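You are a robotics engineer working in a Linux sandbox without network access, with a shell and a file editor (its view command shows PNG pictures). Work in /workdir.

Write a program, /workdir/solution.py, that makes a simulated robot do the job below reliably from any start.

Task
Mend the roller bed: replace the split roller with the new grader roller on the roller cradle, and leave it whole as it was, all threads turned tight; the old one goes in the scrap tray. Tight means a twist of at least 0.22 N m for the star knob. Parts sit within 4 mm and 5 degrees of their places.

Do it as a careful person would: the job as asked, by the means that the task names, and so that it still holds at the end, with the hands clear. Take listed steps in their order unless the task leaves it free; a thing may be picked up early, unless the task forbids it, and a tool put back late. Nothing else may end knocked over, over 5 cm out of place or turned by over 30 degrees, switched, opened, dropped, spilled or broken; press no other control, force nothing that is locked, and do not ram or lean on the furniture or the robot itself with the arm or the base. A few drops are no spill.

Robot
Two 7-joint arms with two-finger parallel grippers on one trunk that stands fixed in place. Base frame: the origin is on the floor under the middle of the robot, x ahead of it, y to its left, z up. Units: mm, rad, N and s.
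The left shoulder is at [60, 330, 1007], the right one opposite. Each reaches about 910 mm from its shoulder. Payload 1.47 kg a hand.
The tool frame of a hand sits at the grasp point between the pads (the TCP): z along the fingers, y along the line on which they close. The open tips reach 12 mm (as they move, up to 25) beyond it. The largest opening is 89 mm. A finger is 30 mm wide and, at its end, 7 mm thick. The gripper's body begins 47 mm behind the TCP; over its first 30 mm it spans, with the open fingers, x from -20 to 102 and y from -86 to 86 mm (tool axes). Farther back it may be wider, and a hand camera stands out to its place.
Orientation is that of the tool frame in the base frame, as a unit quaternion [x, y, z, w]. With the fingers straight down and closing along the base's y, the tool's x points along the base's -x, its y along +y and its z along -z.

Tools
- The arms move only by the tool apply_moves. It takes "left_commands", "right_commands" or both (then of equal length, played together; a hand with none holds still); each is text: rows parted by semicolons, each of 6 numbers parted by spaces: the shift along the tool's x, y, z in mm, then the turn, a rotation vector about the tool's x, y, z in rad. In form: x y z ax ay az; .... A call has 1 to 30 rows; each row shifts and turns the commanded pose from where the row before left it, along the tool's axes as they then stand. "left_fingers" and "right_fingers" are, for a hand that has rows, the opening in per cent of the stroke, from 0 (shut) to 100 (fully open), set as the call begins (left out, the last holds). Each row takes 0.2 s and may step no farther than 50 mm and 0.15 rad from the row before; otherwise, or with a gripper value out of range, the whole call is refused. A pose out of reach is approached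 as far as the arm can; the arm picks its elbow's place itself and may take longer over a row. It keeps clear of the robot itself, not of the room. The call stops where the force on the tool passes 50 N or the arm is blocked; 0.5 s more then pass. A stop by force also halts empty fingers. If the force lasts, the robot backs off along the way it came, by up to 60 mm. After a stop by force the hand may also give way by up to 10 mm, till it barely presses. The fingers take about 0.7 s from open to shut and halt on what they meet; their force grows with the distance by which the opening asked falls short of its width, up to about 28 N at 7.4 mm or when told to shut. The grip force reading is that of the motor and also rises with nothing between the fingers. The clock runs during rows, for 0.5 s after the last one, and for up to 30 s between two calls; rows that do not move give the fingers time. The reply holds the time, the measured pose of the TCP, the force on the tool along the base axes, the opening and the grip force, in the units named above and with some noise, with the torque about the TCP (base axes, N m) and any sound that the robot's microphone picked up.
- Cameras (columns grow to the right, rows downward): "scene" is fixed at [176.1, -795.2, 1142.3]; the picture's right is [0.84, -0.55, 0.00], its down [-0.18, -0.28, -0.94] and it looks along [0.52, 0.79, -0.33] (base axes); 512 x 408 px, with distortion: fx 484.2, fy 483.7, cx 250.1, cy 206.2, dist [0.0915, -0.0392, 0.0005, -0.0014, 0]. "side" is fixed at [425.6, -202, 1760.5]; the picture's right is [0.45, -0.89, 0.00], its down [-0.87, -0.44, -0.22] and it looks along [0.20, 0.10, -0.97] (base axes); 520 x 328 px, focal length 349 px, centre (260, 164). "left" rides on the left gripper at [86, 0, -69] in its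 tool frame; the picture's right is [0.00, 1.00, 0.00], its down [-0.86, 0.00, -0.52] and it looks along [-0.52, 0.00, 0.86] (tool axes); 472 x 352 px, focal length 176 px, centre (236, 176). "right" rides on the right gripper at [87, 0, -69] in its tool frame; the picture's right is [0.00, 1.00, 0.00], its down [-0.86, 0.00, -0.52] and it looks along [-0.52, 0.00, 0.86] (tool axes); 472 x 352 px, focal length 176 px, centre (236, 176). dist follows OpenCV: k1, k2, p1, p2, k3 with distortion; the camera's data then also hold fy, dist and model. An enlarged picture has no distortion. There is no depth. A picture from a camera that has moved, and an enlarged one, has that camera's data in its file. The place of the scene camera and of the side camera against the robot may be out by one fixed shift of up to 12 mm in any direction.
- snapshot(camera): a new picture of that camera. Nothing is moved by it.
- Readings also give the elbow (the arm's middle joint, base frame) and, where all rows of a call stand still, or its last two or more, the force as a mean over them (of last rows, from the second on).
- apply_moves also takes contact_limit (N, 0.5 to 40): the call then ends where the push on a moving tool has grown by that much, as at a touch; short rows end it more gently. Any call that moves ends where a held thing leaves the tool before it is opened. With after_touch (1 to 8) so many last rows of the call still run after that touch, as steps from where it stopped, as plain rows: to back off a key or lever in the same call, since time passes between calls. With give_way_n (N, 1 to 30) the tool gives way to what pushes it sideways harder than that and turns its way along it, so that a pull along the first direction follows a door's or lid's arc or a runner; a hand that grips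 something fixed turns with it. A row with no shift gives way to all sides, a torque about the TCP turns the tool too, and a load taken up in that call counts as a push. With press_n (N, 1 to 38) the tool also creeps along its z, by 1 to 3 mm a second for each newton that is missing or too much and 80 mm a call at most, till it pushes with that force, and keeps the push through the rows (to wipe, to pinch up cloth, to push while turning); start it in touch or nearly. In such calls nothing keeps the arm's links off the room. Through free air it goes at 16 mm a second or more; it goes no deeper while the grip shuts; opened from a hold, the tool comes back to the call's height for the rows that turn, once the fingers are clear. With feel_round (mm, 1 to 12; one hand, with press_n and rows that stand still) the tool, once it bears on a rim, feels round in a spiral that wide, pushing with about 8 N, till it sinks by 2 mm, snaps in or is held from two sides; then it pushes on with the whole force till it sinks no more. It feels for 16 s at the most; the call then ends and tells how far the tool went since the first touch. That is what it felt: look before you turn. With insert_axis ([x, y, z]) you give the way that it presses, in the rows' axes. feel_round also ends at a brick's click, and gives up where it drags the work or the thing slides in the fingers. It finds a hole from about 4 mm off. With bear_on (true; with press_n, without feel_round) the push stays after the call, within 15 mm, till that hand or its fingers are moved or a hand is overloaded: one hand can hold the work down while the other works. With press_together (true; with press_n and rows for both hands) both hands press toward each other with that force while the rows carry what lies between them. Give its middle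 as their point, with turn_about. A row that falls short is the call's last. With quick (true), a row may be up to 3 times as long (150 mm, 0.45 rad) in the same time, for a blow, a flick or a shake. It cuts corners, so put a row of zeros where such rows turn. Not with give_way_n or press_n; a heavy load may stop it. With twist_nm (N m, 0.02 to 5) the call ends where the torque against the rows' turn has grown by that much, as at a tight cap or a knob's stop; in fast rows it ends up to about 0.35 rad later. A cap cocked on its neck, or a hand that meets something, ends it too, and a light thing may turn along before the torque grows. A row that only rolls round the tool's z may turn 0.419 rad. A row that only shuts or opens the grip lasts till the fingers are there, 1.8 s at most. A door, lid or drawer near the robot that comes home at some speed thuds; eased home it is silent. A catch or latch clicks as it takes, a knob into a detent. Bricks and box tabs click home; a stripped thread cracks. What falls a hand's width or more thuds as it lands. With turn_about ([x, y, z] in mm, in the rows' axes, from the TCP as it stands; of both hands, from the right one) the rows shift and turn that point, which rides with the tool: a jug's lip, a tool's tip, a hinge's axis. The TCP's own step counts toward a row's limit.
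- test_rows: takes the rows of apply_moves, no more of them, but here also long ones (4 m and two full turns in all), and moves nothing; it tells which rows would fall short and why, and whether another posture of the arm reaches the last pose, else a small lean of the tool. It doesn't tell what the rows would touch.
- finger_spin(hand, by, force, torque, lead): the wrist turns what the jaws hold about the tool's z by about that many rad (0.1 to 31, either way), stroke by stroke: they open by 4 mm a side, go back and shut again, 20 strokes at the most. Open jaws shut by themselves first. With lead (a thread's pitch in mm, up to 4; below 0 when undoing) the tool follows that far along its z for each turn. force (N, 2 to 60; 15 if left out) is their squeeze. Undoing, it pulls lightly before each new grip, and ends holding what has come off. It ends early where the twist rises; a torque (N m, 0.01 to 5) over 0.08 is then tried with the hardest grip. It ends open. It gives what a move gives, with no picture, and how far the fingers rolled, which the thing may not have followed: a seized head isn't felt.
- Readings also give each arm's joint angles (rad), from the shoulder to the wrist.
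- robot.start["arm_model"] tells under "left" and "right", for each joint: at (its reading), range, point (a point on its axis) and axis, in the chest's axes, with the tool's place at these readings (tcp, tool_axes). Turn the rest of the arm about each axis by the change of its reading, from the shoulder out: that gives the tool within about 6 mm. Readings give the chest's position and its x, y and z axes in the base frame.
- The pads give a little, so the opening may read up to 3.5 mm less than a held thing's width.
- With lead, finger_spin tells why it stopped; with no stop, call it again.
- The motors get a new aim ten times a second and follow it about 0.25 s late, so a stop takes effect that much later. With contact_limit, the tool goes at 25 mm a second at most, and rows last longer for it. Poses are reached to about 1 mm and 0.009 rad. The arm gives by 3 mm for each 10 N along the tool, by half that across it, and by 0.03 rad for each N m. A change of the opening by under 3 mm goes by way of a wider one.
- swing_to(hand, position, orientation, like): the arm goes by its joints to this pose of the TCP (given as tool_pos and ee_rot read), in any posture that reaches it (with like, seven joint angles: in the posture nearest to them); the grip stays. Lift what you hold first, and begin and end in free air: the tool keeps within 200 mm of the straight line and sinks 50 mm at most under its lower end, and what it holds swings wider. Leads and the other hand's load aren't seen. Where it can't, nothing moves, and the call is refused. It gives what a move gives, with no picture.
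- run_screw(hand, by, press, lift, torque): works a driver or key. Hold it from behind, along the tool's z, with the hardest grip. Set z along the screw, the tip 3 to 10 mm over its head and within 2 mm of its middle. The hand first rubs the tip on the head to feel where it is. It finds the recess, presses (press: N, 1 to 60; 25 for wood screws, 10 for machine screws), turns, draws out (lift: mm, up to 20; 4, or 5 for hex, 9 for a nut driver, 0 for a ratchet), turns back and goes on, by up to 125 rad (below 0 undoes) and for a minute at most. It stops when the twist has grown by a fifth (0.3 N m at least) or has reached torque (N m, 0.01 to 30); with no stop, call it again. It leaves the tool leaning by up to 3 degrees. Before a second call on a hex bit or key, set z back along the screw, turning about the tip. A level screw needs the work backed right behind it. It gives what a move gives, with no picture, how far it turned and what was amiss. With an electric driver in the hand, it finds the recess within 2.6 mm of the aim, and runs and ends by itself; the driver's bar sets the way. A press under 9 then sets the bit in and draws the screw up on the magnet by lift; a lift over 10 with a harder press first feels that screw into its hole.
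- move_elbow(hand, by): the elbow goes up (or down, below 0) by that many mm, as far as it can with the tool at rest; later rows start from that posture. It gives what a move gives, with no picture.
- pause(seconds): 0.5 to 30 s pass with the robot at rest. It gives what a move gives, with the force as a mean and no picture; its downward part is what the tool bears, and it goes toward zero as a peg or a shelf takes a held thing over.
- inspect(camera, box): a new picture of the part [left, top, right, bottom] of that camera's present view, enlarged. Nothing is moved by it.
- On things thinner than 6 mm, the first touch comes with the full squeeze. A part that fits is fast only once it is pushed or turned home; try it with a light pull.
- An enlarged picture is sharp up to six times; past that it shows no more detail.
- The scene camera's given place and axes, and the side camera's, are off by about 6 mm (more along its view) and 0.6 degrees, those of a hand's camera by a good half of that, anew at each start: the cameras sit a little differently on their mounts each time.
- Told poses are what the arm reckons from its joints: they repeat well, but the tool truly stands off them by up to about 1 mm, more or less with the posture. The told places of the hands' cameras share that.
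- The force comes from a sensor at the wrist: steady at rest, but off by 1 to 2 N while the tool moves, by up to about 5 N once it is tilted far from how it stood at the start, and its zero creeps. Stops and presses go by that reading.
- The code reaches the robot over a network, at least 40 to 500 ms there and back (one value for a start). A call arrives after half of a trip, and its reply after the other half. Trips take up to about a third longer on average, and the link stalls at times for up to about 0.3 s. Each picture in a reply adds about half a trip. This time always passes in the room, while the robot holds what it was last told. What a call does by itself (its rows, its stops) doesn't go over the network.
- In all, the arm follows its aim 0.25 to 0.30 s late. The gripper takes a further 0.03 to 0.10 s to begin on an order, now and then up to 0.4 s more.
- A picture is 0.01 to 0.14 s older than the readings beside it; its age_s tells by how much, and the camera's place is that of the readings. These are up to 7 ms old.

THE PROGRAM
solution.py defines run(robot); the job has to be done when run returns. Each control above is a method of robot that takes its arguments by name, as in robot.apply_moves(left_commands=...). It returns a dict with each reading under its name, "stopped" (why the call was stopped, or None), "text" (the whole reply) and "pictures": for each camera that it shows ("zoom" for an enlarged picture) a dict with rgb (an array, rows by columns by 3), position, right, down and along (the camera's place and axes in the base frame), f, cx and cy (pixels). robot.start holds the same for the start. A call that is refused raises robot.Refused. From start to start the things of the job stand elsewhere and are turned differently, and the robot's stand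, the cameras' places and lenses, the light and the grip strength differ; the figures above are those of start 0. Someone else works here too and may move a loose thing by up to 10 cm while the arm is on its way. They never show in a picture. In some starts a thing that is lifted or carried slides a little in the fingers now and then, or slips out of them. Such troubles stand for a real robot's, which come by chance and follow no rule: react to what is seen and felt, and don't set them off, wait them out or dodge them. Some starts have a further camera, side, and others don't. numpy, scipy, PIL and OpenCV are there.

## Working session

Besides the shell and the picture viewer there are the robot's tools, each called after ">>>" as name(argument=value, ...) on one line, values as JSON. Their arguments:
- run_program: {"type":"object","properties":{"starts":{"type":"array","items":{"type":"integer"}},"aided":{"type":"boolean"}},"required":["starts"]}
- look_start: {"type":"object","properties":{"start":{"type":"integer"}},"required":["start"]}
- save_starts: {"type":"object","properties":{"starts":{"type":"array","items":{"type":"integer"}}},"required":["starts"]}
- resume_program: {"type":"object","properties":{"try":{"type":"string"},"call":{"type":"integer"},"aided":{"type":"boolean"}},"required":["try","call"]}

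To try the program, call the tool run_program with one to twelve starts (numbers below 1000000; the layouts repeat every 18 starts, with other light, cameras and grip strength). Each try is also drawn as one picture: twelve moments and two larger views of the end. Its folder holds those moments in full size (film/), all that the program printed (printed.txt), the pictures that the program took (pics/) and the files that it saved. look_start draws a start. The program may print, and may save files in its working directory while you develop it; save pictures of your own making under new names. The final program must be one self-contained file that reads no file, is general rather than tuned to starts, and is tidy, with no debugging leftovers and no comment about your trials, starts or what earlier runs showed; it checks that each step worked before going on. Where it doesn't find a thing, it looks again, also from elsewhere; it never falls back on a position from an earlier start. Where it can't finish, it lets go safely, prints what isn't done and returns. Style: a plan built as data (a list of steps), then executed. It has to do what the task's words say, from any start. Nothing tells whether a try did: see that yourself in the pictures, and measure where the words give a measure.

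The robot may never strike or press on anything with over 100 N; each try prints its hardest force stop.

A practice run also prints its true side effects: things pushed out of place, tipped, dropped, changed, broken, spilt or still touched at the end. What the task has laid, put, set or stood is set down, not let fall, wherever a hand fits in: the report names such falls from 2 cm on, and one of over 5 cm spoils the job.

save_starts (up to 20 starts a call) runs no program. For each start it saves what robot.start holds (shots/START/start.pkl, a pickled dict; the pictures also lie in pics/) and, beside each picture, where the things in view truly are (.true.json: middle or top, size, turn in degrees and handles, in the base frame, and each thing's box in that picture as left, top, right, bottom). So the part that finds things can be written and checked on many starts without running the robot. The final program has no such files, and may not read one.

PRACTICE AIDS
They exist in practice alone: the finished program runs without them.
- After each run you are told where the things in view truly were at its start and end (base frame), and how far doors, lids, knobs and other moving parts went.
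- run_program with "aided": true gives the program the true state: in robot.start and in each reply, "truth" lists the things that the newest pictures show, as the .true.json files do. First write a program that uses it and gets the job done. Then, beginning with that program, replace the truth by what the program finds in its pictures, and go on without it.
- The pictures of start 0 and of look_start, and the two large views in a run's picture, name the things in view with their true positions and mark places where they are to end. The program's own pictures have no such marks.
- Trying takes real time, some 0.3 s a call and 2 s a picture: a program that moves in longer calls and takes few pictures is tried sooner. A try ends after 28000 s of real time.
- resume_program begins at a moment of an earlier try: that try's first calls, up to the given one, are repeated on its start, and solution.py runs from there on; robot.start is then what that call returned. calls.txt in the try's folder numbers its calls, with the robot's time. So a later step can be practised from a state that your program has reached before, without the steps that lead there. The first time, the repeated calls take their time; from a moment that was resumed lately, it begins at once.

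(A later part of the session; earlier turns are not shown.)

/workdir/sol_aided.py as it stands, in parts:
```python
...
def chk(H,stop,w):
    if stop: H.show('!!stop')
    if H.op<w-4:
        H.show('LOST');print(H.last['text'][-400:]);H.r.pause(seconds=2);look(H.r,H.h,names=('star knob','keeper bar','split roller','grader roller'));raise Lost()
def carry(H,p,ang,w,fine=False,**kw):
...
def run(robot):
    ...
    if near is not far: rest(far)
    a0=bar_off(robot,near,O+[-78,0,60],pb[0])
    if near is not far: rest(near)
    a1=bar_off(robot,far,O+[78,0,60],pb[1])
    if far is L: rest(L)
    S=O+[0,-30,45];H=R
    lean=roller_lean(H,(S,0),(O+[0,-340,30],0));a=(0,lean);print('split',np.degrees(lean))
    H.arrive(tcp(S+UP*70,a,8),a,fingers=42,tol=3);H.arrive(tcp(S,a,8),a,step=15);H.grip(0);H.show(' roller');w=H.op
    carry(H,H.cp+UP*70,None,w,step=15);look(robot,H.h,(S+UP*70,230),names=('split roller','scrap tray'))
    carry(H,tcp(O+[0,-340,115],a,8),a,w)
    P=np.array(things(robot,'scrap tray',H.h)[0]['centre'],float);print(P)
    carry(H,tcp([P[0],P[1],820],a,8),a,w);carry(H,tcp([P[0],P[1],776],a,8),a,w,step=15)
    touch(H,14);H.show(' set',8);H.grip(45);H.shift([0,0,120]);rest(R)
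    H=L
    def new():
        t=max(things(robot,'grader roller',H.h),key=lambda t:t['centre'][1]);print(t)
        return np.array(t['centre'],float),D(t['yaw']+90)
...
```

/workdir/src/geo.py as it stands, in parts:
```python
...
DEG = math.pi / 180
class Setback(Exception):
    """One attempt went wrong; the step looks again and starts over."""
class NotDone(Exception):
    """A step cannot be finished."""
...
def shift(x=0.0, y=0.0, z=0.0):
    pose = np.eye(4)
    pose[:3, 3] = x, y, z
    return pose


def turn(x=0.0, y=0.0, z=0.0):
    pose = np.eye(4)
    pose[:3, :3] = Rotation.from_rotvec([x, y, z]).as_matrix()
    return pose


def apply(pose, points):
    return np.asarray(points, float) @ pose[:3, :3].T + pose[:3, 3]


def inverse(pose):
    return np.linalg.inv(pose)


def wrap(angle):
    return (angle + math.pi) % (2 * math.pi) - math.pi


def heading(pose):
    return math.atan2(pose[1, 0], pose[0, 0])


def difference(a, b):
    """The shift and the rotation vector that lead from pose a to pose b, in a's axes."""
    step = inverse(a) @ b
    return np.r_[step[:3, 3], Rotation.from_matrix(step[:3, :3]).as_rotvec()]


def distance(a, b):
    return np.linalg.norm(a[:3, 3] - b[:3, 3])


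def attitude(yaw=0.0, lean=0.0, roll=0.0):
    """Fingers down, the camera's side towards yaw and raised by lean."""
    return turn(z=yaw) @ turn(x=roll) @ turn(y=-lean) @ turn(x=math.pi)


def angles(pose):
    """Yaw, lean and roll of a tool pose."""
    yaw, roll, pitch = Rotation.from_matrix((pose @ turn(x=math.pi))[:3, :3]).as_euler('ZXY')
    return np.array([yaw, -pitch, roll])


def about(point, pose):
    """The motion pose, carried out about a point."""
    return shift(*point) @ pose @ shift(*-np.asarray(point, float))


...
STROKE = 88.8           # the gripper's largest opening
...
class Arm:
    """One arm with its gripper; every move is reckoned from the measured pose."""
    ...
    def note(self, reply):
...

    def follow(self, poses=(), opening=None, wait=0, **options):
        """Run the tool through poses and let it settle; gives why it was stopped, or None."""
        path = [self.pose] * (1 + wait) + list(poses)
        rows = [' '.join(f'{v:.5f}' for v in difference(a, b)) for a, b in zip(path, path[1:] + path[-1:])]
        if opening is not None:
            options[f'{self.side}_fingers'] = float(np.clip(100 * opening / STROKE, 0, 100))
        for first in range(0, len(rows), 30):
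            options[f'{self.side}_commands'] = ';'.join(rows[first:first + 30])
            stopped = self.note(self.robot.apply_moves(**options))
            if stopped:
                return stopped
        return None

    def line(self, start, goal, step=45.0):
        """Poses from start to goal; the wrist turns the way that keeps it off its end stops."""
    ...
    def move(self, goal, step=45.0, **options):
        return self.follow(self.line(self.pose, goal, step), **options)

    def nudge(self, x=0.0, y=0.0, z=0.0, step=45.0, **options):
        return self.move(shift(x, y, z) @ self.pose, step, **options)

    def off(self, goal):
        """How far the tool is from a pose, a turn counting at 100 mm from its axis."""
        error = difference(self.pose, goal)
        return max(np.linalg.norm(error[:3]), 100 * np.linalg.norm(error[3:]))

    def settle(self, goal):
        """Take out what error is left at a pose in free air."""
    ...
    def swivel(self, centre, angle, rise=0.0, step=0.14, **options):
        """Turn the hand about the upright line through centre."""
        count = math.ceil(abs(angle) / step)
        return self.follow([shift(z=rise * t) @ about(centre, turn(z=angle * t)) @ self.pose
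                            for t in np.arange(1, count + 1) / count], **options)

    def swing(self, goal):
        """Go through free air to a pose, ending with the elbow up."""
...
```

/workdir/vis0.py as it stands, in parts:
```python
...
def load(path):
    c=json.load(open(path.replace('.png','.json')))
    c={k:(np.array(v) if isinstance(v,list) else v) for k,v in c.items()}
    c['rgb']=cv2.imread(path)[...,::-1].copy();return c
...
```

```bash
cd /workdir; for s in 5 11; do grep -E -A5 "on stud" runs/009_start$s/printed.txt | grep -E "on stud|stroke|^ pull" | sed -E 's/ ff .*//; s/ +/ /g' | cut -c1-130; grep "star knob" runs/009_start$s/printed.txt | tail -1 | cut -c1-300; done; grep -m1 "stopped in row" runs/009_start5/printed.txt | cut -c150-; python3 - <<'E'
import json
for l in open('/workdir/runs/012_start5/log.jsonl'):
    o=json.loads(l)
    if 'stopped' in o and o['call']=='apply_moves': print(o['stopped']);break
for l in open('/workdir/runs/012_start5/log.jsonl'):
    o=json.loads(l)
    if o.get('call')=='swing_to': print(o)
E
```

```text
 on stud t 368.6 p [747.5 -49.9 835.4] e [-0.7 0.1 -0. ] ang [92.1 30. -0.1] F [-0.2 0.4 0.7] M [-0.03 -0.03 0.02] op 35.7
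 stroke 0 M0 0.01 t 373.9 p [748.3 -50.8 835.4] e [ 0.4 -0.7 1.5] ang [-48.2 30. 0.2] F [3.8 1.2 1.5] M [0.08 0.04 0.09] op 35.7
 pull t 375.1 p [748.2 -50.8 835.4] e [ 0.3 -0.7 -2.5] ang [-48.2 30. 0.3] F [ 5.6 2. -3.6] M [ 0.12 -0.17 0.07] op 35.7
 stroke 1 M0 0.01 t 382.7 p [747.9 -50.5 834. ] e [ 0.1 -0.5 0.6] ang [-48.2 29.5 -0. ] F [ 0.2 -0.9 0.1] M [ 0.09 0.1 -0.03] op 3
 on stud t 521.6 p [591.9 -50.1 835.9] e [-0.3 -0.3 0. ] ang [177.8 0.2 0.1] F [-0.2 0.3 0.2] M [-0.04 -0.04 0. ] op 36.0
 stroke 0 M0 0.01 t 531.5 p [591.7 -50.5 834.9] e [-0.2 -0.8 1.1] ang [-122.1 0.4 0. ] F [-2.2 -1.9 0.4] M [-0.01 -0.07 0.02] op 3
 pull t 532.7 p [591.8 -50.5 834.9] e [-0.2 -0.8 -2.9] ang [-121.8 0.5 0.1] F [-1.1 -1.3 -9. ] M [-0.04 -0.13 -0.05] op 36.0
 stroke 1 M0 -0.01 t 543.0 p [591.6 -50.9 832.9] e [-0.4 -0.8 0.1] ang [-122.8 0.2 0.1] F [-0.7 -2.9 2.5] M [-0.03 -0.03 0.03] op 
[('keeper bar', [592.0, -50.0, 800.0], -90.0, 0), ('keeper bar', [749.0, -49.0, 800.0], -90.0, 0), ('star knob', [592.0, -50.0, 822.0], -172.0, 0), ('star knob', [748.0, -50.0, 822.0], -122.0, 0)]
 on stud t 431.2 p [748.2 99.9 836. ] e [ 0.2 -0.8 0. ] ang [56.4 20. 0.1] F [ 0. -0.7 0.9] M [ 0.12 -0.06 -0.05] op 35.1
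 stroke 0 M0 -0.04 t 438.0 p [748.3 100.1 835.4] e [-0. 0.7 0.9] ang [-93.9 20.1 0.1] F [-5.6 3.9 2.8] M [ 0.04 -0.28 0.04] op 35.
 pull t 439.4 p [748.3 100.2 835.4] e [-0. 0.8 -3.1] ang [-94. 20.2 0.2] F [-5. 3.8 -1.6] M [-0.07 -0.48 -0.02] op 35.1
 stroke 1 M0 -0.04 t 448.9 p [748.2 98.9 833.5] e [ 0.2 -1.2 -0.3] ang [-93.6 19.8 0.1] F [ 2.3 -2.3 -0.9] M [-0.05 -0.13 0.07] op
 on stud t 596.2 p [592.8 99.7 836.7] e [1.4 0. 0. ] ang [126.3 -0. 0. ] F [ 1.8 -0.5 -3.5] M [ 0.01 -0.15 -0.01] op 35.9
 stroke 0 M0 -0.02 t 607.6 p [592.9 100. 835.9] e [0.9 0.6 1.3] ang [-173.3 -0.1 -0.3] F [ 2.5 1.4 -6.1] M [ 0.04 -0.03 0.03] op 3
 pull t 609.1 p [592.9 100. 835.9] e [ 0.9 0.6 -2.7] ang [-173.5 -0.1 -0.3] F [ 4.9 0.1 -10.8] M [ 0.01 -0.14 0.01] op 35.9
 stroke 1 M0 -0.03 t 620.5 p [592.2 100. 836.5] e [0.1 0. 2.9] ang [-173.2 -0.2 -0.1] F [-2.4 1.1 4.6] M [0.04 0.03 0.02] op 35.5
[('keeper bar', [592.0, 101.0, 800.0], -90.0, 0), ('keeper bar', [748.0, 99.0, 800.0], -90.0, 0), ('star knob', [592.0, 100.0, 822.0], 164.0, 0), ('star knob', [748.0, 100.0, 822.0], 37.0, 0)]
-0.005 stopped in row 5 (right hand): the force on the tool changed by as much as was asked; the commanded pose now l
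stopped in row 4 (right hand): the torque grew by the amount asked; the commanded pose is now the measured one
{'n': 1, 'call': 'swing_to', 'args': {'hand': 'right', 'position': [592.0, -50.0, 944.5], 'like': [0.4844779290370232, 0.4, 0.0, 1.6, 0.0, 1.3, -0.0], 'orientation': [0.9708033329109409, 0.23987682007440567, 1.4688218994688322e-17, 5.94445597125483e-17]}, 't': 3.7, 'side': 'right', 'tool_pos': [591.8, -50.0, 944.3], 'ee_rot': [0.971, 0.241, -0.001, -0.001], 'force': [0.3, 0.0, 0.1], 'moment': [-0.02, 0.04, 0.01], 'opening': 88.8, 'finger_force': 0.0, 'joint angles': [0.473, 0.466, 0.014, 1.484, -0.005, 1.194, 0.002]}
{'n': 20, 'call': 'swing_to', 'args': {'hand': 'right', 'position': [746.5340110096092, -57.86453280748786, 942.356406460551], 'like': [0.37739075482955947, 0.4, 0.0, 1.6, 0.0, 1.3, -1.0091155502843607], 'orientation': [0.7429623124697561, 0.6172679354557565, 0.1990761516330306, -0.16539644481899626]}, 't': 86.6, 'side': 'right', 'tool_pos': [746.1, -57.7, 942.0], 'ee_rot': [0.743, 0.617, 0.2, -0.165], 'force': [-0.3, 0.0, 0.6], 'moment': [-0.05, -0.03, -0.03], 'opening': 46.5, 'finger_force': 0.0, 'joint angles': [0.009, 0.894, 0.466, 0.995, 0.122, 1.068, -1.162]}
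```

```bash
cd /workdir/src && python3 - <<'E'
s=open('geo.py').read()
s=s.replace('''    def follow(self, poses=()''','''    def within_reach(self, pose):
        """The pose, drawn in towards the shoulder if it lies beyond the reach."""
        bearing, excess = self.bearing(pose), max(0.0, -self.spare(pose))
        return shift(-excess * math.cos(bearing), -excess * math.sin(bearing)) @ pose

    def follow(self, poses=()''')
open('geo.py','w').write(s)
E
cat > parts.py <<'E'


# ---------------------------------------------------------------- the parts

WALL = 78.0                             # the bed's walls, either side of its middle
SLOTS = (-90.0, -30.0, 30.0, 90.0)      # the rollers' places along the walls
PITCH = 1.25                            # of the studs
THREAD = 7.5                            # how far a knob rises before it comes off


def box_points(half):
    """Points all over a box."""
    axes = [np.linspace(-h, h, 2 + int(h // 12)) for h in half]
    return np.stack(np.meshgrid(*axes), -1).reshape(-1, 3)


def hand_points(opening):
    """Points on the outside of the gripper and its camera, in the tool frame."""
    half = opening / 2
    rings = [(15, half, 25), (15, half + 7, 25), (15, half + 11, 5), (15, half + 11, -20),
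             (18, half + 30, -35), (20, half + 42, -47), (40, 75, -80), (45, 75, -140)]
    points = [(a * x, b * y, z) for x, y, z in rings for a in (-1, 0, 1) for b in (-1, 1)]
    points += [(x, 0, -80) for x in (-40, 40)]
    points += [(x, y, z) for x in (65, 102) for y in (-22, 22) for z in (-47, -95)]
    return np.array(points, float)


class Part:
    """A loose thing. Its frame lies in its middle, with x along its length and z up."""
    half = ()           # half its size
    width = 0.0         # between the shut fingers
    gap = 0.0           # the opening with which the fingers go round it
    lift = 0.0          # how far it goes straight up to come clear of its seat
    leans = ()          # of the hand that may hold it

    def __init__(self, name, pose=None, seat=None):
        self.name, self.seat = name, seat
        self.pose = seat if pose is None else pose
        self.seated = pose is None
        self.spot = None

    def stances(self):
        """The turns of the part that make no difference to its place, each with a cost."""
        return [(0.0, turn(z=yaw)) for yaw in (0, math.pi)]


class Knob(Part):
    half, width, gap, lift, leans = (18.0, 18.0, 12.5), 35.6, 46.0, 20.0, (0, 15, 20, 25, 30, 35)

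    def grip(self, lean):
        return shift(z=6) @ attitude(0, lean) @ shift(z=-16)

    def stances(self):
        return [(0.0, turn(z=yaw * DEG)) for yaw in range(0, 360, 20)]


class Bar(Part):
    half, width, gap, lift, leans = (125.0, 8.0, 10.0), 16.0, 24.0, 35.0, (0, 30, 35, 40)

    def grip(self, lean):
        """The fingers' lowest edge stays between the rollers' ends and above the wall."""
        if lean == 0:
            return shift(z=1) @ attitude() @ shift(z=-25)
        return shift(z=-6) @ attitude(0, lean) @ shift(15, 0, -25)

    def stances(self):
        """The pins leave the bar play enough to come off and go on slightly rolled."""
        rolls = (0, -1.5, 1.5, -3, 3, -4, 4, -5, 5, -6, 6)
        return [(12 * abs(roll), turn(z=yaw) @ about((0, 0, -10), turn(x=roll * DEG)))
                for roll in rolls for yaw in (0, math.pi)]


class Roller(Part):
    half, width, gap, lift, leans = (88.0, 25.0, 25.0), 29.4, 42.0, 25.0, (0, 10, 15, 20, 25, 30, 35, 40)

    def grip(self, lean):
        return attitude(0, lean) @ shift(z=-8)


class SplitRoller(Roller):
    pass


class Tray(Part):
    half = (110.0, 55.0, 20.0)
E
cat > job.py <<'E'


# ---------------------------------------------------------------- the room and the choice of grips

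class Bench:
    """What is known of the table and the things on it."""

    def __init__(self):
        self.bed = None         # the bed's frame: on the table under its middle, x along the rollers
        self.table = None       # the outline of the table top
        self.parts = {}
        self.cradle = None      # the new roller's pose on the cradle
        self.blocked = []       # spots where something unseen was felt

    def boxes(self, ignore):
        boxes = [(part.pose, part.half) for part in self.parts.values() if part not in ignore]
        boxes += [(spot, (25, 25, 25)) for spot in self.blocked]
        if 'bed' not in ignore:
            boxes += [(self.bed, (90, 143, 6)), (self.bed, (88, 125, 70))]
            boxes += [(self.bed @ shift(side * WALL), (5, 5, 80)) for side in (-1, 1)]
        if 'cradle' not in ignore and self.cradle is not None:
            boxes.append((self.cradle @ shift(z=-25), (95, 115, 30)))
        return boxes

    def clearance(self, points, ignore=()):
        """How far the points stay from all things, and from the stand-up leaflet behind the bed."""
        local = apply(inverse(self.bed), points)
        least = np.min(150 + 0.4 * local[:, 2] - local[:, 0])
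        for pose, half in self.boxes(ignore):
            outside = np.abs(apply(inverse(pose), points)) - half
            least = min(least, np.linalg.norm(np.maximum(outside, 0), axis=1).min())
        return least

    def inside_table(self, point):
        return cv2.pointPolygonTest(self.table, (float(point[0]), float(point[1])), True)

    def supports(self, part, pose):
        """What a part at this pose lies in or on, the part itself included."""
        def within(frame, half):
            return np.all(np.abs(apply(inverse(frame), pose[:3, 3])[:2]) < half[:2])
        found = [part]
        if within(self.bed, (100, 135)):
            found += ['bed'] + [other for other in self.parts.values() if other.seated]
        if self.cradle is not None and within(self.cradle, (95, 115)):
            found.append('cradle')
        tray = self.parts['scrap tray']
        return found + [tray] if within(tray.pose, tray.half) else found

    def stroke(self, arm, knob, grip):
        """How far, either side of its bearing, the hand can turn a knob on its stud."""
        top = shift(*knob.seat[:3, 3]) @ shift(z=THREAD + knob.lift)
        best = 0.0
        for half in np.arange(20, 151, 5) * DEG:
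            tools = [top @ turn(z=arm.bearing(top) + side * half) @ grip for side in (-1, 1)]
            if min(arm.spare(tool) for tool in tools) < 10:
                break
            best = half
        return best

    def stance(self, arm, part, grip, pose):
        """The best way for this arm and grip to have the part at a pose: (cost, the part's pose)."""
        if isinstance(part, Knob) and distance(pose, part.seat) < THREAD + 3:
            half = self.stroke(arm, part, grip)
            yaw = arm.bearing(pose) + (-half if part.seated else half)
            return (150 - half / DEG if half > 30 * DEG else math.inf), shift(*pose[:3, 3]) @ turn(z=yaw)
        choices = []
        for cost, stance in part.stances():
            tool = pose @ stance @ grip
            spare = min(arm.spare(tool), arm.spare(shift(z=part.lift) @ tool))
            if spare >= 0:
                aside = abs(wrap(angles(tool)[0] - arm.bearing(tool))) / DEG
                choices.append((cost + 0.1 * aside + 2 * max(0, 15 - spare), pose @ stance))
        hand, ignore = hand_points(part.gap + 4), self.supports(part, pose)
        for cost, choice in sorted(choices, key=lambda c: c[0]):
            if self.clearance(apply(choice @ grip, hand), ignore) > 3:
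                return cost, choice
        return math.inf, pose

    def ways(self, arms, part, *poses):
        """The arms and grips that serve all the poses, best first: (cost, arm, grip)."""
        found = []
        for arm in arms:
            for lean in part.leans:
                grip = part.grip(lean * DEG)
                cost = 0.8 * lean + sum(self.stance(arm, part, grip, pose)[0] for pose in poses)
                if cost < math.inf:
                    found.append((cost, arm, grip))
        return sorted(found, key=lambda way: way[0])

    def free_spot(self, arm, part, grip, start):
        """The nearest free place on the table for the part, well away from the table's edge."""
        others = [other for other in self.parts.values()
                  if other is not part and other.spot is not None and other.seat is not None]
        body, places = box_points(part.half), []
        for yaw in (0,) if isinstance(part, Knob) else (0, math.pi / 2):
            for u in range(-130, 131, 13):
                for v in range(-624, 625, 12):
                    pose = self.bed @ shift(u, v, part.half[2]) @ turn(z=yaw)
                    places.append((distance(pose, start) + 6 * max(0, 85 - self.inside_table(pose[:3, 3])), pose))
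        for _, pose in sorted(places, key=lambda place: place[0]):
            points = apply(pose, body)
            if self.clearance(points, [part]) < 16 or min(map(self.inside_table, points)) < 20:
                continue
            if any(self.crowds(points, other) or self.crowds(apply(other.spot, box_points(other.half)), part, pose)
                   for other in others):
                continue
            if self.stance(arm, part, grip, pose)[0] < 25:
                return pose
        raise NotDone(f'no free place for the {part.name}')

    @staticmethod
    def crowds(points, part, spot=None):
        """Whether the points take the room that the fingers need round a part on its spot."""
        local = np.abs(apply(inverse(part.spot if spot is None else spot), points))[:, :2]
        room = part.gap / 2 + 22
        return bool(np.any(np.all(local < np.maximum(np.add(part.half[:2], 12), room), axis=1)))


# ---------------------------------------------------------------- handling

class Worker:
    """Moves the arms and the parts; one arm works at a time while the other rests."""

    def __init__(self, robot):
        self.robot = robot
        self.arms = [Arm(robot, 'left'), Arm(robot, 'right')]
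        self.bench = Bench()
        self.eyes = Eyes(robot, self.bench)
        self.arm = None         # the arm at work
        self.held = None        # the part in its hand
        self.grip = None        # the tool's pose in that part's frame

    # ---- the hand on its way

    def rest(self, arm):
        arm.swing(shift(520, arm.sign * 560, 1010) @ attitude(arm.sign * 0.45))

    def use(self, arm):
        if self.arm not in (None, arm):
            self.rise()
            self.rest(self.arm)
        self.arm = arm

    def rise(self):
        """Lift the empty hand straight up, clear of everything on the table."""
        arm = self.arm
        short = self.bench.bed[2, 3] + 200 - arm.pose[2, 3]
        if short > 0:
            arm.follow([arm.within_reach(pose) for pose in arm.line(arm.pose, shift(z=short) @ arm.pose, 30)])

    def check_hold(self):
        part = self.held
        if part is not None:
            part.pose = self.arm.pose @ inverse(self.grip)
            if self.arm.opening < part.width - 5:
                self.held = None
                raise Setback(f'the {part.name} slipped out of the fingers')

    def travel(self, goal, opening=None):
        """Go up, across and down to a pose, as low as the things on the way allow."""
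        arm, part = self.arm, self.held
        points = hand_points(max(arm.opening, opening or 0))
        if part is None:
            if abs(arm.joints[2]) > 0.7:
                self.rise()
                arm.swing(arm.within_reach(shift(z=max(0, arm.pose[2, 3] - goal[2, 3])) @ goal))
        else:
            points = np.vstack([points, apply(inverse(self.grip), box_points(part.half))])
        lowest = min(arm.pose[2, 3], goal[2, 3])
        for height in lowest + np.arange(0, 200, 8):
            start, end = (shift(z=max(0, height - pose[2, 3])) @ pose for pose in (arm.pose, goal))
            across = [arm.within_reach(pose) for pose in [start] + arm.line(start, end, 25 if part else 40)]
            swept = np.vstack([apply(pose, points) for pose in across])
            if self.bench.clearance(swept, [part]) > (10 if part else 20):
                break
        legs = [arm.line(arm.pose, across[0], 20), across[1:], arm.line(across[-1], goal, 20)]
        for leg in legs:
            if arm.off(leg[-1]) > 2:
                stopped = arm.follow(leg, opening if leg is not legs[0] else None)
                self.check_hold()
                if stopped:
                    arm.nudge(z=20, contact_limit=15)
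                    raise Setback(f'the {arm.side} hand met something on its way')
        if opening is not None and abs(arm.opening - opening) > 2:
            arm.follow(opening=opening)

    def lower(self, tool, force, beyond=3.0):
        """Go straight down to a pose, or to a touch; gives the height left above the pose."""
        arm = self.arm
        arm.nudge(z=tool[2, 3] - beyond - arm.pose[2, 3], step=2.5, contact_limit=force)
        self.check_hold()
        return arm.pose[2, 3] - tool[2, 3]

    def release(self):
        part, self.held = self.held, None
        self.arm.follow(opening=part.gap + 2, wait=1)
        self.arm.nudge(z=part.lift, step=8)

    # ---- looking

    def look_down(self, arm, x, y, height, yaw=0.0, lean=30 * DEG):
        """Bring a hand's camera over a point of the table."""
        self.use(arm)
        pose = shift(x, y, self.bench.bed[2, 3] + height) @ attitude(yaw, lean)
        for _ in range(3):
            pose = arm.within_reach(pose)
        self.travel(pose, opening=STROKE)
        return self.eyes.look(arm)

    def search(self, part):
        """Look for a part where it was last, then over the whole table."""
        x, y = part.pose[:2, 3]
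        middle = self.bench.bed[:2, 3]
        places = [(x - 70, y, 230)] + [(middle[0] - 120, middle[1] + v, 280) for v in (0, -330, 330, -150, 150)]
        for x, y, height in places:
            arm = min(self.arms, key=lambda arm: abs(y - arm.shoulder[1]) - 150 * (arm is self.arm))
            if self.eyes.find(self.look_down(arm, x, y, height), part):
                return
        raise NotDone(f'the {part.name} is nowhere to be seen')

    # ---- taking and putting

    def take(self, part, goal=None):
        """Grip a part in a way that suits its goal too, if there is one, and lift it clear."""
        bench = self.bench
        for _ in range(5):
            ways = goal is not None and bench.ways(self.arms, part, part.pose, goal)
            ways = ways or bench.ways(self.arms, part, part.pose)
            if not ways:
                raise NotDone(f'no hand can get at the {part.name}')
            _, arm, grip = min(ways, key=lambda way: way[0] - 10 * (way[1] is self.arm))
            self.use(arm)
            planned = bench.stance(arm, part, grip, part.pose)[1]
            self.travel(arm.within_reach(shift(z=70) @ planned @ grip), opening=part.gap + 2 * (not part.seated))
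            if part.seated:
                break
            before = part.pose
            if not self.eyes.find(self.eyes.look(arm, part), part):
                self.search(part)
            elif distance(before, part.pose) < 10 and bench.stance(arm, part, grip, part.pose)[0] < math.inf:
                break
        else:
            raise Setback(f'the {part.name} does not stay where it was seen')
        tool = bench.stance(arm, part, grip, part.pose)[1] @ grip
        self.travel_down(shift(z=28) @ tool)
        if self.lower(tool, 6, beyond=0) > 3:
            arm.nudge(z=40)
            raise Setback(f'the fingers landed on something beside the {part.name}')
        arm.follow(opening=0, wait=1)
        if abs(arm.opening - part.width) > 3.5:
            arm.follow(opening=part.gap + 6, wait=1)
            arm.nudge(z=40, step=10)
            raise Setback(f'the grip on the {part.name} was not right')
        self.held, self.grip = part, grip
        if part.seated and isinstance(part, Knob):
            self.unscrew(part)
        part.seated = False
        self.lift(part.lift)

    def travel_down(self, goal):
        self.arm.move(goal, step=15)
        self.check_hold()
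        self.arm.settle(goal)

    def lift(self, height):
        """Draw the held part straight up, easing off whenever it catches."""
        arm = self.arm
        top = arm.pose[2, 3] + height
        for _ in range(5):
            stopped = arm.nudge(z=top - arm.pose[2, 3], step=4, contact_limit=16)
            self.check_hold()
            if not stopped:
                return
            arm.nudge(*(0.12 * arm.force[:2]))
        raise Setback(f'the {self.held.name} sticks')

    def hover(self, goal):
        """Bring the held part just over its goal; gives the tool's pose for the goal itself."""
        arm, part, bench = self.arm, self.held, self.bench
        for _ in range(4):
            cost, pose = bench.stance(arm, part, self.grip, goal)
            if cost == math.inf:
                raise Setback(f'this grip cannot take the {part.name} there')
            above = shift(z=part.lift) @ pose @ self.grip
            if distance(arm.pose, above) > 25:
                self.travel(above)
            else:
                self.travel_down(above)
            before, self.grip = self.grip, self.eyes.grip_on(self.eyes.look(arm, part), part, self.grip)
            if np.linalg.norm(difference(before, self.grip) * [1, 1, 1, 100, 100, 100]) < 3:
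                tool = bench.stance(arm, part, self.grip, goal)[1] @ self.grip
                self.travel_down(shift(z=part.lift) @ tool)
                return tool
        raise Setback(f'the {part.name} keeps sliding in the fingers')

    def set_down(self, goal):
        """Put the held part on the table or into the tray."""
        tool = self.hover(goal)
        if self.lower(tool, 4, beyond=6) > 4:
            self.bench.blocked.append(goal)
            self.held.spot = None
            self.lift(self.held.lift)
            raise Setback(f'something is in the way of the {self.held.name}')
        self.release()

    def park(self):
        """Put the held part on a free spot of the table."""
        part, bench = self.held, self.bench
        if (part.spot is None or bench.stance(self.arm, part, self.grip, part.spot)[0] == math.inf
                or bench.clearance(apply(part.spot, box_points(part.half)), [part]) < 10):
            part.spot = bench.free_spot(self.arm, part, self.grip, part.pose)
        self.set_down(part.spot)

    def insert(self):
        """Lower the held bar or roller into its seat, feeling round if it catches."""
        arm, part = self.arm, self.held
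        tool = self.hover(part.seat)
        for along, across, yaw in ((0, 0, 0), (1.5, 0, 0), (-1.5, 0, 0), (0, 1.5, 0), (0, -1.5, 0),
                                   (0, 0, 1), (0, 0, -1)):
            aim = part.seat @ shift(along, across) @ turn(z=yaw * DEG) @ inverse(part.seat) @ tool
            self.travel_down(shift(z=arm.pose[2, 3] - aim[2, 3]) @ aim)
            left = self.lower(aim, 6)
            if left > 1.5:
                arm.nudge(*(0.12 * arm.force[:2]))
                left = self.lower(aim, 12)
            SPY.say('insert', part.name, along, across, yaw, 'left', left, arm.force)
            if left < 2:
                self.release()
                part.pose, part.seated = part.seat, True
                return
            self.lift(min(5, part.lift - left + 1))
        self.lift(part.lift - left)
        raise Setback(f'the {part.name} does not go into its seat')

    # ---- the knobs

    def regrip(self, knob, yaw, rise):
        """Let go of a knob on its stud, turn the hand back to yaw and grip again."""
        arm, centre = self.arm, knob.seat[:3, 3]
        tool = shift(*centre) @ shift(z=rise) @ turn(z=yaw) @ self.grip
        back = wrap(yaw - arm.bearing(tool)) - wrap(angles(arm.pose)[0] - arm.bearing(tool))
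        arm.swivel(centre, back, tool[2, 3] - arm.pose[2, 3], 0.41, opening=knob.gap, wait=1, quick=True)
        if abs(arm.joints[2]) > 1.0:
            arm.note(self.robot.move_elbow(hand=arm.side, by=80))
        arm.follow([tool, tool], opening=0)
        if abs(arm.opening - knob.width) > 3.5:
            self.held = None
            arm.follow(opening=knob.gap + 6, wait=1)
            arm.nudge(z=40, step=10)
            raise Setback(f'the {knob.name} is no longer between the fingers')

    def comes_off(self):
        """Pull lightly at the held knob; it is put back down unless it follows."""
        arm = self.arm
        height = arm.pose[2, 3]
        arm.nudge(z=5.5, step=2)
        SPY.say('pull', arm.pose[2, 3] - height, arm.force)
        if arm.pose[2, 3] - height > 3:
            return True
        arm.nudge(z=-5.5)
        return False

    def unscrew(self, knob):
        arm, centre = self.arm, knob.seat[:3, 3]
        half = self.bench.stroke(arm, knob, self.grip)
        per_stroke, rise = PITCH * half / math.pi, 0.0
        while rise < 1.5 * THREAD:
            arm.swivel(centre, 2 * half, per_stroke, 0.3, quick=True)
            rise += per_stroke
            if rise > THREAD - 1 and self.comes_off():
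                return
            self.regrip(knob, arm.bearing(knob.seat) - half, min(rise, THREAD))
        self.release()
        raise NotDone(f'the {knob.name} does not come off')

    def screw_on(self):
        """Start the held knob on its stud, run it down and turn it tight."""
        arm, knob = self.arm, self.held
        centre, half = knob.seat[:3, 3], self.bench.stroke(arm, knob, self.grip)
        tool = self.hover(shift(z=THREAD) @ knob.seat)
        left = self.lower(tool, 4)
        SPY.say('on stud', left, arm.force)
        if left > 3:
            self.lift(knob.lift)
            raise Setback(f'the {knob.name} missed its stud')
        per_stroke = PITCH * half / math.pi
        arm.swivel(centre, -2 * half, -per_stroke - 1)
        if self.comes_off():
            self.lift(knob.lift)
            raise Setback(f'the {knob.name} did not take the thread')
        self.grip = knob.grip(min(knob.leans, key=lambda lean: abs(lean * DEG - angles(arm.pose)[1])) * DEG)
        first, rise = arm.bearing(knob.seat) + half, THREAD - per_stroke
        while True:
            self.regrip(knob, first, max(rise, 0))
            last = rise < per_stroke + 1
            stopped = arm.swivel(centre, -2 * half, -min(per_stroke, max(rise, 0)),
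                                 0.14 if last else 0.3, quick=not last, twist_nm=0.3)
            rise -= per_stroke
            SPY.say('stroke', rise, bool(stopped), arm.force, arm.moment)
            if stopped and rise < 1.5:
                break
            if rise < -4:
                self.release()
                raise NotDone(f'the {knob.name} does not come tight')
        for _ in range(2):
            self.regrip(knob, first, 0)
            arm.swivel(centre, -55 * DEG, step=0.06, twist_nm=1.0)
        self.regrip(knob, first, 0)
        tight = arm.swivel(centre, -25 * DEG, step=0.04, twist_nm=0.33)
        SPY.say('tight', bool(tight), arm.moment)
        self.release()
        knob.pose, knob.seated = knob.seat, True

    def bring(self, part, goal, finish):
        """Take a part and finish with it at its goal; after a setback, find it and begin anew."""
        for _ in range(8):
            try:
                if self.held is not None:
                    self.park()
                self.take(part, goal() if goal else None)
                finish()
                return
            except Setback as setback:
                print(f'{setback}; trying again')
                SPY.say('SETBACK', setback)
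                if self.held is None:
                    self.rise()
                    self.robot.pause(seconds=1.5)
                    self.search(part)
        raise NotDone(f'the {part.name} could not be brought to its place')


# ---------------------------------------------------------------- the steps

def survey(worker):
    """Find the bed and the loose things, true up the hand cameras and choose where parts will lie."""
    bench, eyes = worker.bench, worker.eyes
    overviews = []
    for arm in worker.arms:
        arm.swing(shift(520, arm.sign * 240, 1060) @ attitude(0, 30 * DEG))
        overviews.append(eyes.look(arm))
    eyes.find_bed(overviews)
    worker.rest(worker.arms[1])
    views = list(overviews)
    for arm in worker.arms:
        for yaw, lean, height in ((-70, 30, 170), (0, 0, 190), (70, 30, 170)):
            x, y = bench.bed[:2, 3] - 50 * np.array([math.cos(yaw * DEG), math.sin(yaw * DEG)])
            views.append(worker.look_down(arm, x, y, height, yaw * DEG, lean * DEG))
    eyes.calibrate(views)
    for name in ('far bar', 'near bar', 'far knob', 'near knob'):
        part = bench.parts[name]
        ways = bench.ways(worker.arms, part, part.seat)
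        if not ways:
            raise NotDone(f'no hand can get at the {name}')
        part.spot = bench.free_spot(ways[0][1], part, ways[0][2], part.seat)
        SPY.say(name, ways[0][1].side, angles(ways[0][2])[1] / DEG, apply(inverse(bench.bed), part.spot[:3, 3]))


def lay_aside(worker, name):
    part = worker.bench.parts[name]
    worker.bring(part, lambda: part.spot, worker.park)


def scrap(worker, name):
    part, tray = worker.bench.parts[name], worker.bench.parts['scrap tray']

    def place():
        return tray.pose @ shift(z=4 - tray.half[2] + part.half[2])

    def finish():
        for _ in range(4):
            cost, pose = worker.bench.stance(worker.arm, part, worker.grip, place())
            worker.travel(worker.arm.within_reach(shift(z=75) @ pose @ worker.grip))
            before = tray.pose
            if not worker.eyes.find(worker.eyes.look(worker.arm), tray):
                raise Setback('the scrap tray is not where it was')
            if distance(before, tray.pose) < 10:
                return worker.set_down(place())
        raise Setback('the scrap tray does not stay where it was seen')

    worker.bring(part, place, finish)


def fit(worker, name):
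    part = worker.bench.parts[name]
    worker.bring(part, lambda: part.seat, worker.screw_on if isinstance(part, Knob) else worker.insert)
    worker.arm.follow([worker.arm.within_reach(p) for p in worker.arm.line(worker.arm.pose, shift(z=45) @ worker.arm.pose)])
    worker.eyes.look(worker.arm, part)


def inspect(worker):
    x, y = worker.bench.bed[:2, 3]
    worker.look_down(worker.arm, x - 70, y, 230)
    worker.look_down(worker.arms[1], x - 70, y - 300, 230)


PLAN = [
    ('find the bed, the new roller and the scrap tray', survey),
    ('unscrew the near star knob', lay_aside, 'near knob'),
    ('unscrew the far star knob', lay_aside, 'far knob'),
    ('lift off the near keeper bar', lay_aside, 'near bar'),
    ('lift off the far keeper bar', lay_aside, 'far bar'),
    ('put the split roller in the scrap tray', scrap, 'split roller'),
    ('put the new roller in the bed', fit, 'new roller'),
    ('put the far keeper bar back', fit, 'far bar'),
    ('put the near keeper bar back', fit, 'near bar'),
    ('screw the far star knob on tight', fit, 'far knob'),
    ('screw the near star knob on tight', fit, 'near knob'),
    ('look over the finished bed', inspect),
]


def run(robot):
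    worker = Worker(robot)
    for number, (title, step, *names) in enumerate(PLAN):
        try:
            SPY.say('STEP', title)
            step(worker, *names)
        except (NotDone, Setback, robot.Refused) as reason:
            print(f'Stopped: {reason}. Not done: ' + '; '.join(entry[0] for entry in PLAN[number:]))
            break
    else:
        print('The roller bed is mended.')
    worker.rise()
    worker.rest(worker.arm)
E
cat > eyes_truth.py <<'E'


class Eyes:
    NAMES={Knob:'star knob',Bar:'keeper bar',Roller:'grader roller',SplitRoller:'split roller',Tray:'scrap tray'}
    def __init__(s,robot,bench): s.robot=robot;s.bench=bench
    def look(s,arm,part=None):
        r=s.robot.snapshot(camera=arm.side);c=r['pictures'][arm.side];T=r['truth']
        if part is not None:
            SPY.say('look',part.name,part.pose[:3,3])
            if isinstance(part,Knob):
                d=part.pose[:3,3]-c['position'];z=d@c['along'];u=c['cx']+c['f']*(d@c['right'])/z;v=c['cy']+c['f']*(d@c['down'])/z
                w=c['f']*45/z;u=np.clip(u,w,472-w);v=np.clip(v,w*.75,352-w*.75)
                s.robot.inspect(camera=arm.side,box=[int(u-w),int(v-.75*w),int(u+w),int(v+.75*w)])
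        return dict(arm=arm,tool=arm.pose,truth=T)
    def pose(s,t):
        return shift(*t['centre'])@turn(z=(t['yaw']+(0 if t['name']=='keeper bar' else 90))*DEG)
    def all(s,view,kind): return [t for t in view['truth'] if t['name']==s.NAMES[kind] and 'centre' in t]
    def find_bed(s,views):
        b=s.bench;V=dict(truth=s.robot.start['truth']+views[0]['truth']+views[1]['truth'])
        K=np.array([t['centre'] for t in s.all(V,Knob)]);b.bed=shift((K[:,0].min()+K[:,0].max())/2,K[0,1],740)
        b.table=apply(b.bed,[[-165,-650,0],[400,-650,0],[400,650,0],[-165,650,0]])[:,:2].astype(np.float32)
        for n,sd in(('near',-1),('far',1)):
            b.parts[n+' knob']=Knob(n+' knob',seat=b.bed@shift(sd*WALL,0,82.5))
            b.parts[n+' bar']=Bar(n+' bar',seat=b.bed@shift(sd*WALL,0,60)@turn(z=math.pi/2))
        seat=b.bed@shift(0,-30,45)
        b.parts['split roller']=SplitRoller('split roller',seat=seat)
        b.cradle=s.pose(max(s.all(V,Roller),key=lambda t:t['centre'][1]))
        b.parts['new roller']=Roller('new roller',b.cradle,seat)
        b.parts['scrap tray']=Tray('scrap tray',s.pose(s.all(V,Tray)[-1]))
    def calibrate(s,views): pass
    def find(s,view,part):
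        c=s.all(view,type(part))
        if type(part) is Roller: c=[t for t in c if min(np.linalg.norm(np.array(t['centre'])-apply(s.bench.bed,(0,v,45))) for v in(-90,30,90))>8]
        c=[t for t in c if all(np.linalg.norm(np.array(t['centre'])-o.pose[:3,3])>8 for o in s.bench.parts.values() if o is not part and type(o) is type(part))]
        if not c: SPY.say('not found',part.name);return False
        t=min(c,key=lambda t:np.linalg.norm(np.array(t['centre'])-part.pose[:3,3]))
        d=np.linalg.norm(np.array(t['centre'])-part.pose[:3,3])
        if d>3: SPY.say('MOVED',part.name,d,t)
        if t['centre'][2]<700: return False
        if isinstance(part,(Knob,Bar)) and t['tilt']>25: raise NotDone('tipped %s'%t)
        part.pose=s.pose(t)
        if type(part) is Roller and abs(t['centre'][2]-785)<2 and abs(t['centre'][1]-s.bench.bed[1,3])>140: s.bench.cradle=part.pose
        if part.seat is not None: part.seated=distance(part.pose,part.seat)<3
        return True
    def grip_on(s,view,part,grip):
        c=s.all(view,type(part));P=view['tool']@inverse(grip)
        if not c: return grip
        t=min(c,key=lambda t:np.linalg.norm(np.array(t['centre'])-P[:3,3]))
        d=apply(inverse(view['tool']),t['centre'])-inverse(grip)[:3,3]
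        SPY.say('in hand',part.name,d,'tilt',t['tilt'],t.get('foot_top_z'),'SLID' if np.linalg.norm(d)>2 else '')
        if np.linalg.norm(d)<1.3: return grip
        return inverse(shift(d[0],0,d[2])@inverse(grip))
E
cd ..; cat > /tmp/plan.py <<'E'
import sys,pickle,json,glob,time,os
os.chdir('/workdir')
exec(''.join(open('src/'+f).read() for f in('geo.py','parts.py','eyes_truth.py','job.py')))
class S:
    def say(s,*a): pass
SPY=S()
for st in map(int,sys.argv[1:]):
    class R: pass
    r=R();r.start=pickle.load(open(f'shots/{st}/start.pkl','rb'))
    r.start['truth']=sum((json.load(open(f))['things'] for f in glob.glob(f'shots/{st}/pics/*.true.json')),[])
    w=Worker(r);w.eyes.find_bed([dict(truth=[])]*2);b=w.bench;t0=time.time();out=[]
    for name in ('far bar', 'near bar', 'far knob', 'near knob'):
        p=b.parts[name];ways=b.ways(w.arms,p,p.seat)
        if not ways: out.append(name+' NONE');continue
        c,a,g=ways[0];p.spot=b.free_spot(a,p,g,p.seat);q=apply(inverse(b.bed),p.spot[:3,3])
        tool=b.stance(a,p,g,p.seat)[1]@g
        out.append('%s %s l%.0f %s (%.0f,%.0f,%.0f)'%(name[0]+name[-3],a.side[0],angles(g)[1]/DEG,('h%.0f'%(b.stroke(a,p,g)/DEG) if 'knob' in name else 'r%.0f s%.0f'%(angles(tool)[2]/DEG,a.spare(tool))),q[0],q[1],heading(p.spot)/DEG))
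    for name in ('far bar', 'near bar', 'far knob', 'near knob'):
        p=b.parts[name]
        if p.spot is not None: p.pose=p.spot;p.seated=False
    for name in ('far bar', 'near bar', 'far knob', 'near knob'):
        p=b.parts[name]
        if not b.ways(w.arms,p,p.pose,p.seat): out.append('BACK!'+name)
    p=b.parts['split roller'];ways=b.ways(w.arms,p,p.pose,b.parts['scrap tray'].pose@shift(z=9));out.append('S %s%.0f'%(ways[0][1].side[0],angles(ways[0][2])[1]/DEG) if ways else 'S NONE');p.pose=b.parts['scrap tray'].pose@shift(z=9);p.seated=False
    p=b.parts['new roller'];ways=b.ways(w.arms,p,p.pose,p.seat);out.append('N %s%.0f'%(ways[0][1].side[0],angles(ways[0][2])[1]/DEG) if ways else 'N NONE')
    print(st,'%.0fs'%(time.time()-t0),' | '.join(out))
E
python3 /tmp/plan.py $(seq 0 17)
```

```text
0 2s fb r l30 r-0 s16 (0,-192,0) | nb l l-0 r-0 s65 (-78,288,90) | fn r l25 h65 (78,-432,0) | nn l l-0 h150 (-13,420,0) | S r-0 | N l10Traceback (most recent call last):
  File "/tmp/plan.py", line 11, in <module>
    w=Worker(r);w.eyes.find_bed([dict(truth=[])]*2);b=w.bench;t0=time.time();out=[]
                ~~~~~~~~~~~~~~~^^^^^^^^^^^^^^^^^^^^
  File "<string>", line 290, in find_bed
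IndexError: list index out of range
```

```bash
cd /workdir; python3 - <<'E'
s=open('/tmp/plan.py').read()
s=s.replace("    w=Worker(r)","    y0=[-50,50,50,50,50,-50,50,150,100,50,150,100,50,100,0,0,100,50][st%18];x0=720 if st%18==7 else 670\n    r.start['truth']+=[dict(name='scrap tray',centre=[x0,y0-340,760],yaw=-90)]+[dict(name='star knob',centre=[x0+u,y0,822]) for u in(-78,78)]\n    w=Worker(r)")
s=s.replace("c,a,g=ways[0];p.spot=b.free_spot(a,p,g,p.seat);","a,g=b.reserve(w.arms,p);")
open('/tmp/plan.py','w').write(s)
s=open('src/job.py').read()
s=s.replace('''    @staticmethod
    def crowds''','''    def reserve(self, arms, part):
        """Choose where a seated part will lie while it is off."""
        choices = []
        for arm in arms:
            for cost, _, grip in self.ways([arm], part, part.seat)[:1]:
                spot = self.free_spot(arm, part, grip, part.seat)
                choices.append((cost + 0.15 * distance(spot, part.seat), spot,arm,grip))
        if not choices:
            raise NotDone(f'no hand can get at the {part.name}')
        part.spot = min(choices, key=lambda choice: choice[0])[1]
        return min(choices, key=lambda choice: choice[0])[2:]

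    @staticmethod
    def crowds''')
a=s.index("        part = bench.parts[name]\n        ways = bench.ways(worker.arms, part, part.seat)");b=s.index("def lay_aside")
s=s[:a]+"        bench.reserve(worker.arms, bench.parts[name])\n\n\n"+s[b:]
open('src/job.py','w').write(s)
E
python3 /tmp/plan.py $(seq 0 17)
```

```text
0 3s fb r l30 r-0 s16 (0,-192,0) | nb r l-0 r-0 s117 (-13,-240,0) | fn r l25 h65 (-65,180,0) | nn l l-0 h150 (-78,252,0) | S r-0 | N l10
1 3s fb l l30 r0 s15 (0,-192,0) | nb r l-0 r-0 s64 (-13,-240,0) | fn l l25 h65 (-52,180,0) | nn l l-0 h150 (-78,252,0) | S r-0 | N l-0
2 3s fb l l30 r0 s15 (0,-192,0) | nb r l-0 r-0 s64 (-13,-240,0) | fn l l25 h65 (78,360,0) | nn l l-0 h150 (-104,180,0) | S r-0 | N l-0
3 3s fb l l30 r0 s15 (0,-192,0) | nb r l-0 r-0 s64 (-13,-240,0) | fn l l25 h65 (-78,180,0) | nn l l-0 h150 (-78,252,0) | S r-0 | N l10
4 3s fb l l30 r0 s15 (0,-192,0) | nb r l-0 r-0 s65 (-13,-240,0) | fn l l25 h65 (-78,360,0) | nn l l-0 h150 (-78,432,0) | S r-0 | N l-0
5 4s fb r l30 r-0 s15 (0,-192,0) | nb r l-0 r-0 s117 (-13,-240,0) | fn l l35 h50 (104,180,0) | nn l l-0 h150 (-78,432,0) | S r-0 | N l10
6 3s fb l l30 r0 s16 (0,-192,0) | nb r l-0 r-0 s65 (-13,-240,0) | fn l l25 h65 (-78,180,0) | nn l l-0 h150 (-78,252,0) | S r-0 | N l10
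7 3s fb l l30 r5 s2 (0,-192,0) | nb r l30 r-0 s36 (-13,-240,0) | fn l l30 h60 (104,180,0) | nn l l-0 h150 (-78,432,0) | S r30 | N l-0
8 3s fb l l30 r0 s25 (0,-192,0) | nb r l-0 r-0 s34 (-13,-240,0) | fn l l25 h75 (-78,252,0) | nn l l-0 h150 (-91,180,0) | S r10 | N l-0
9 3s fb l l30 r0 s16 (0,-192,0) | nb r l-0 r-0 s65 (-13,-240,0) | fn l l25 h65 (104,180,0) | nn l l-0 h150 (39,408,0) | S r-0 | N l-0
10 2s fb l l30 r0 s31 (0,-192,0) | nb l l-0 r-0 s156 (-117,156,90) | fn l l15 h80 (-52,180,0) | nn l l-0 h150 (-78,336,0) | S r15 | N l-0
11 3s fb l l30 r0 s25 (0,-192,0) | nb r l-0 r-0 s34 (-13,-240,0) | fn l l25 h75 (-52,180,0) | nn l l-0 h150 (-78,252,0) | S r10 | N l10
12 3s fb l l30 r0 s15 (0,-192,0) | nb r l-0 r-0 s65 (-13,-240,0) | fn l l25 h65 (-65,180,0) | nn l l-0 h150 (-91,252,0) | S r-0 | N l-0
13 3s fb l l30 r0 s25 (0,-192,0) | nb r l-0 r-0 s34 (-13,-240,0) | fn l l25 h75 (-13,180,0) | nn l l-0 h150 (-78,180,0) | S r10 | N l15
14 3s fb r l40 r0 s13 (-13,-192,0) | nb r l-0 r-0 s92 (-13,-240,0) | fn l l30 h60 (104,204,0) | nn l l-0 h150 (91,276,0) | S r-0 | N l10
15 3s fb r l40 r0 s13 (-13,-192,0) | nb r l-0 r-0 s92 (-13,-240,0) | fn r l30 h60 (-104,180,0) | nn l l-0 h150 (104,372,0) | S r-0 | N l-0
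16 3s fb l l30 r0 s25 (0,-192,0) | nb r l-0 r-0 s35 (-13,-240,0) | fn l l25 h75 (78,456,0) | nn r l-0 h150 (-78,-432,0) | S r10 | N l-0
17 3s fb l l30 r0 s15 (0,-192,0) | nb r l-0 r-0 s64 (-13,-240,0) | fn l l25 h65 (78,180,0) | nn l l-0 h150 (104,252,0) | S r-0 | N l-0
```

```bash
cd /workdir; python3 - <<'E'
s=open('src/job.py').read()
s=s.replace("places.append((distance(pose, start) + 6 * max(0, 85 - self.inside_table(pose[:3, 3])), pose))","places.append((self.detour(start, pose), pose))")
s=s.replace("cost + 0.15 * distance(spot, part.seat)","cost + 0.15 * self.detour(part.seat, spot)")
s=s.replace('''    def free_spot(''','''    def detour(self, start, spot):
        """The way to a spot, counted longer the nearer the spot is to the table's edge."""
        return distance(start, spot) + 10 * max(0, 85 - self.inside_table(spot[:3, 3]))

    def free_spot(''')
open('src/job.py','w').write(s)
E
cat > build_aided.sh <<'E'
cd /workdir; cat src/geo.py src/parts.py src/eyes_truth.py src/job.py src/dev.py > solution.py
E
sh build_aided.sh; python3 /tmp/plan.py 7 10
```

```text
7 3s fb l l30 r5 s2 (0,-192,0) | nb r l30 r-0 s36 (-13,-240,0) | fn l l30 h60 (104,180,0) | nn l l-0 h150 (-78,432,0) | S r30 | N l-0
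10 2s fb l l30 r0 s31 (0,-192,0) | nb r l30 r-0 s78 (-13,-240,0) | fn l l15 h80 (-52,180,0) | nn l l-0 h150 (-78,336,0) | S r15 | N l-0
```

>>> run_program(starts=[7,14], aided=true)

```text
start 7: the program ran to its end; ended at 876 s after 411 calls; force stops 0; side effects: none; picture: runs/013_start7/film.png
truly, at the start (base frame, mm): grader roller middle [720.0, 240.0, 785.0], turned -90.0 degrees; grader roller middle [720.0, 180.0, 785.0], turned -90.0 degrees; grader roller middle [684.0, 429.0, 785.0], turned -91.0 degrees; grader roller middle [720.0, 60.0, 785.0], turned -90.0 degrees; keeper bar middle [642.0, 150.0, 800.0], turned -90.0 degrees; keeper bar middle [798.0, 150.0, 800.0], turned -90.0 degrees; star knob middle [642.0, 150.0, 822.0], turned -90.0 degrees; star knob middle [798.0, 150.0, 822.0], turned -90.0 degrees; split roller middle [720.0, 120.0, 785.0], turned -90.0 degrees; scrap tray top [720.0, -190.0, 744.0], turned -90.0 degrees; scrap tray middle [720.0, -190.0, 760.0], turned -90.0 degrees
truly, at the end (base frame, mm): grader roller middle [720.0, 240.0, 785.0], turned -90.0 degrees; grader roller middle [720.0, 180.0, 785.0], turned -90.0 degrees; grader roller middle [721.0, 119.0, 785.0], turned -90.0 degrees; grader roller middle [720.0, 60.0, 785.0], turned -90.0 degrees; keeper bar middle [641.0, 149.0, 800.0], turned -90.0 degrees; keeper bar middle [798.0, 150.0, 800.0], turned -90.0 degrees; star knob middle [642.0, 150.0, 822.0], turned 85.0 degrees; star knob middle [798.0, 150.0, 822.0], turned -103.0 degrees; split roller middle [720.0, -192.0, 769.0], turned -90.0 degrees; scrap tray top [720.0, -190.0, 744.0], turned -90.0 degrees; roller cradle middle [685.0, 468.0, 765.0], turned -91.0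 degrees
The roller bed is mended.

start 14: the program ran to its end; ended at 852 s after 435 calls; force stops 0; side effects: none; picture: runs/013_start14/film.png
truly, at the start (base frame, mm): grader roller middle [670.0, 90.0, 785.0], turned -90.0 degrees; grader roller middle [670.0, 30.0, 785.0], turned -90.0 degrees; grader roller middle [636.0, 204.0, 785.0], turned -84.0 degrees; grader roller middle [670.0, -90.0, 785.0], turned -90.0 degrees; keeper bar middle [592.0, 0.0, 800.0], turned -90.0 degrees; keeper bar middle [748.0, 0.0, 800.0], turned -90.0 degrees; star knob middle [592.0, 0.0, 822.0], turned -90.0 degrees; star knob middle [748.0, 0.0, 822.0], turned -90.0 degrees; split roller middle [670.0, -30.0, 785.0], turned -90.0 degrees; scrap tray top [670.0, -340.0, 744.0], turned -90.0 degrees; roller cradle middle [632.0, 245.0, 765.0], turned -84.0 degrees; scrap tray middle [670.0, -340.0, 760.0], turned -90.0 degrees
truly, at the end (base frame, mm): grader roller middle [670.0, 90.0, 785.0], turned -90.0 degrees; grader roller middle [670.0, 30.0, 785.0], turned -90.0 degrees; grader roller middle [670.0, -30.0, 785.0], turned -90.0 degrees; grader roller middle [670.0, -90.0, 785.0], turned -90.0 degrees; keeper bar middle [592.0, 0.0, 800.0], turned -90.0 degrees; keeper bar middle [748.0, 0.0, 800.0], turned 90.0 degrees; star knob middle [592.0, 0.0, 822.0], turned 169.0 degrees; star knob middle [748.0, 0.0, 822.0], turned 64.0 degrees; split roller middle [670.0, -346.0, 769.0], turned -90.0 degrees; scrap tray top [670.0, -340.0, 744.0], turned -90.0 degrees; scrap tray middle [670.0, -340.0, 760.0], turned -90.0 degrees; roller cradle middle [632.0, 245.0, 765.0], turned -84.0 degrees
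this grip cannot take the far knob there; trying again
The roller bed is mended.
```

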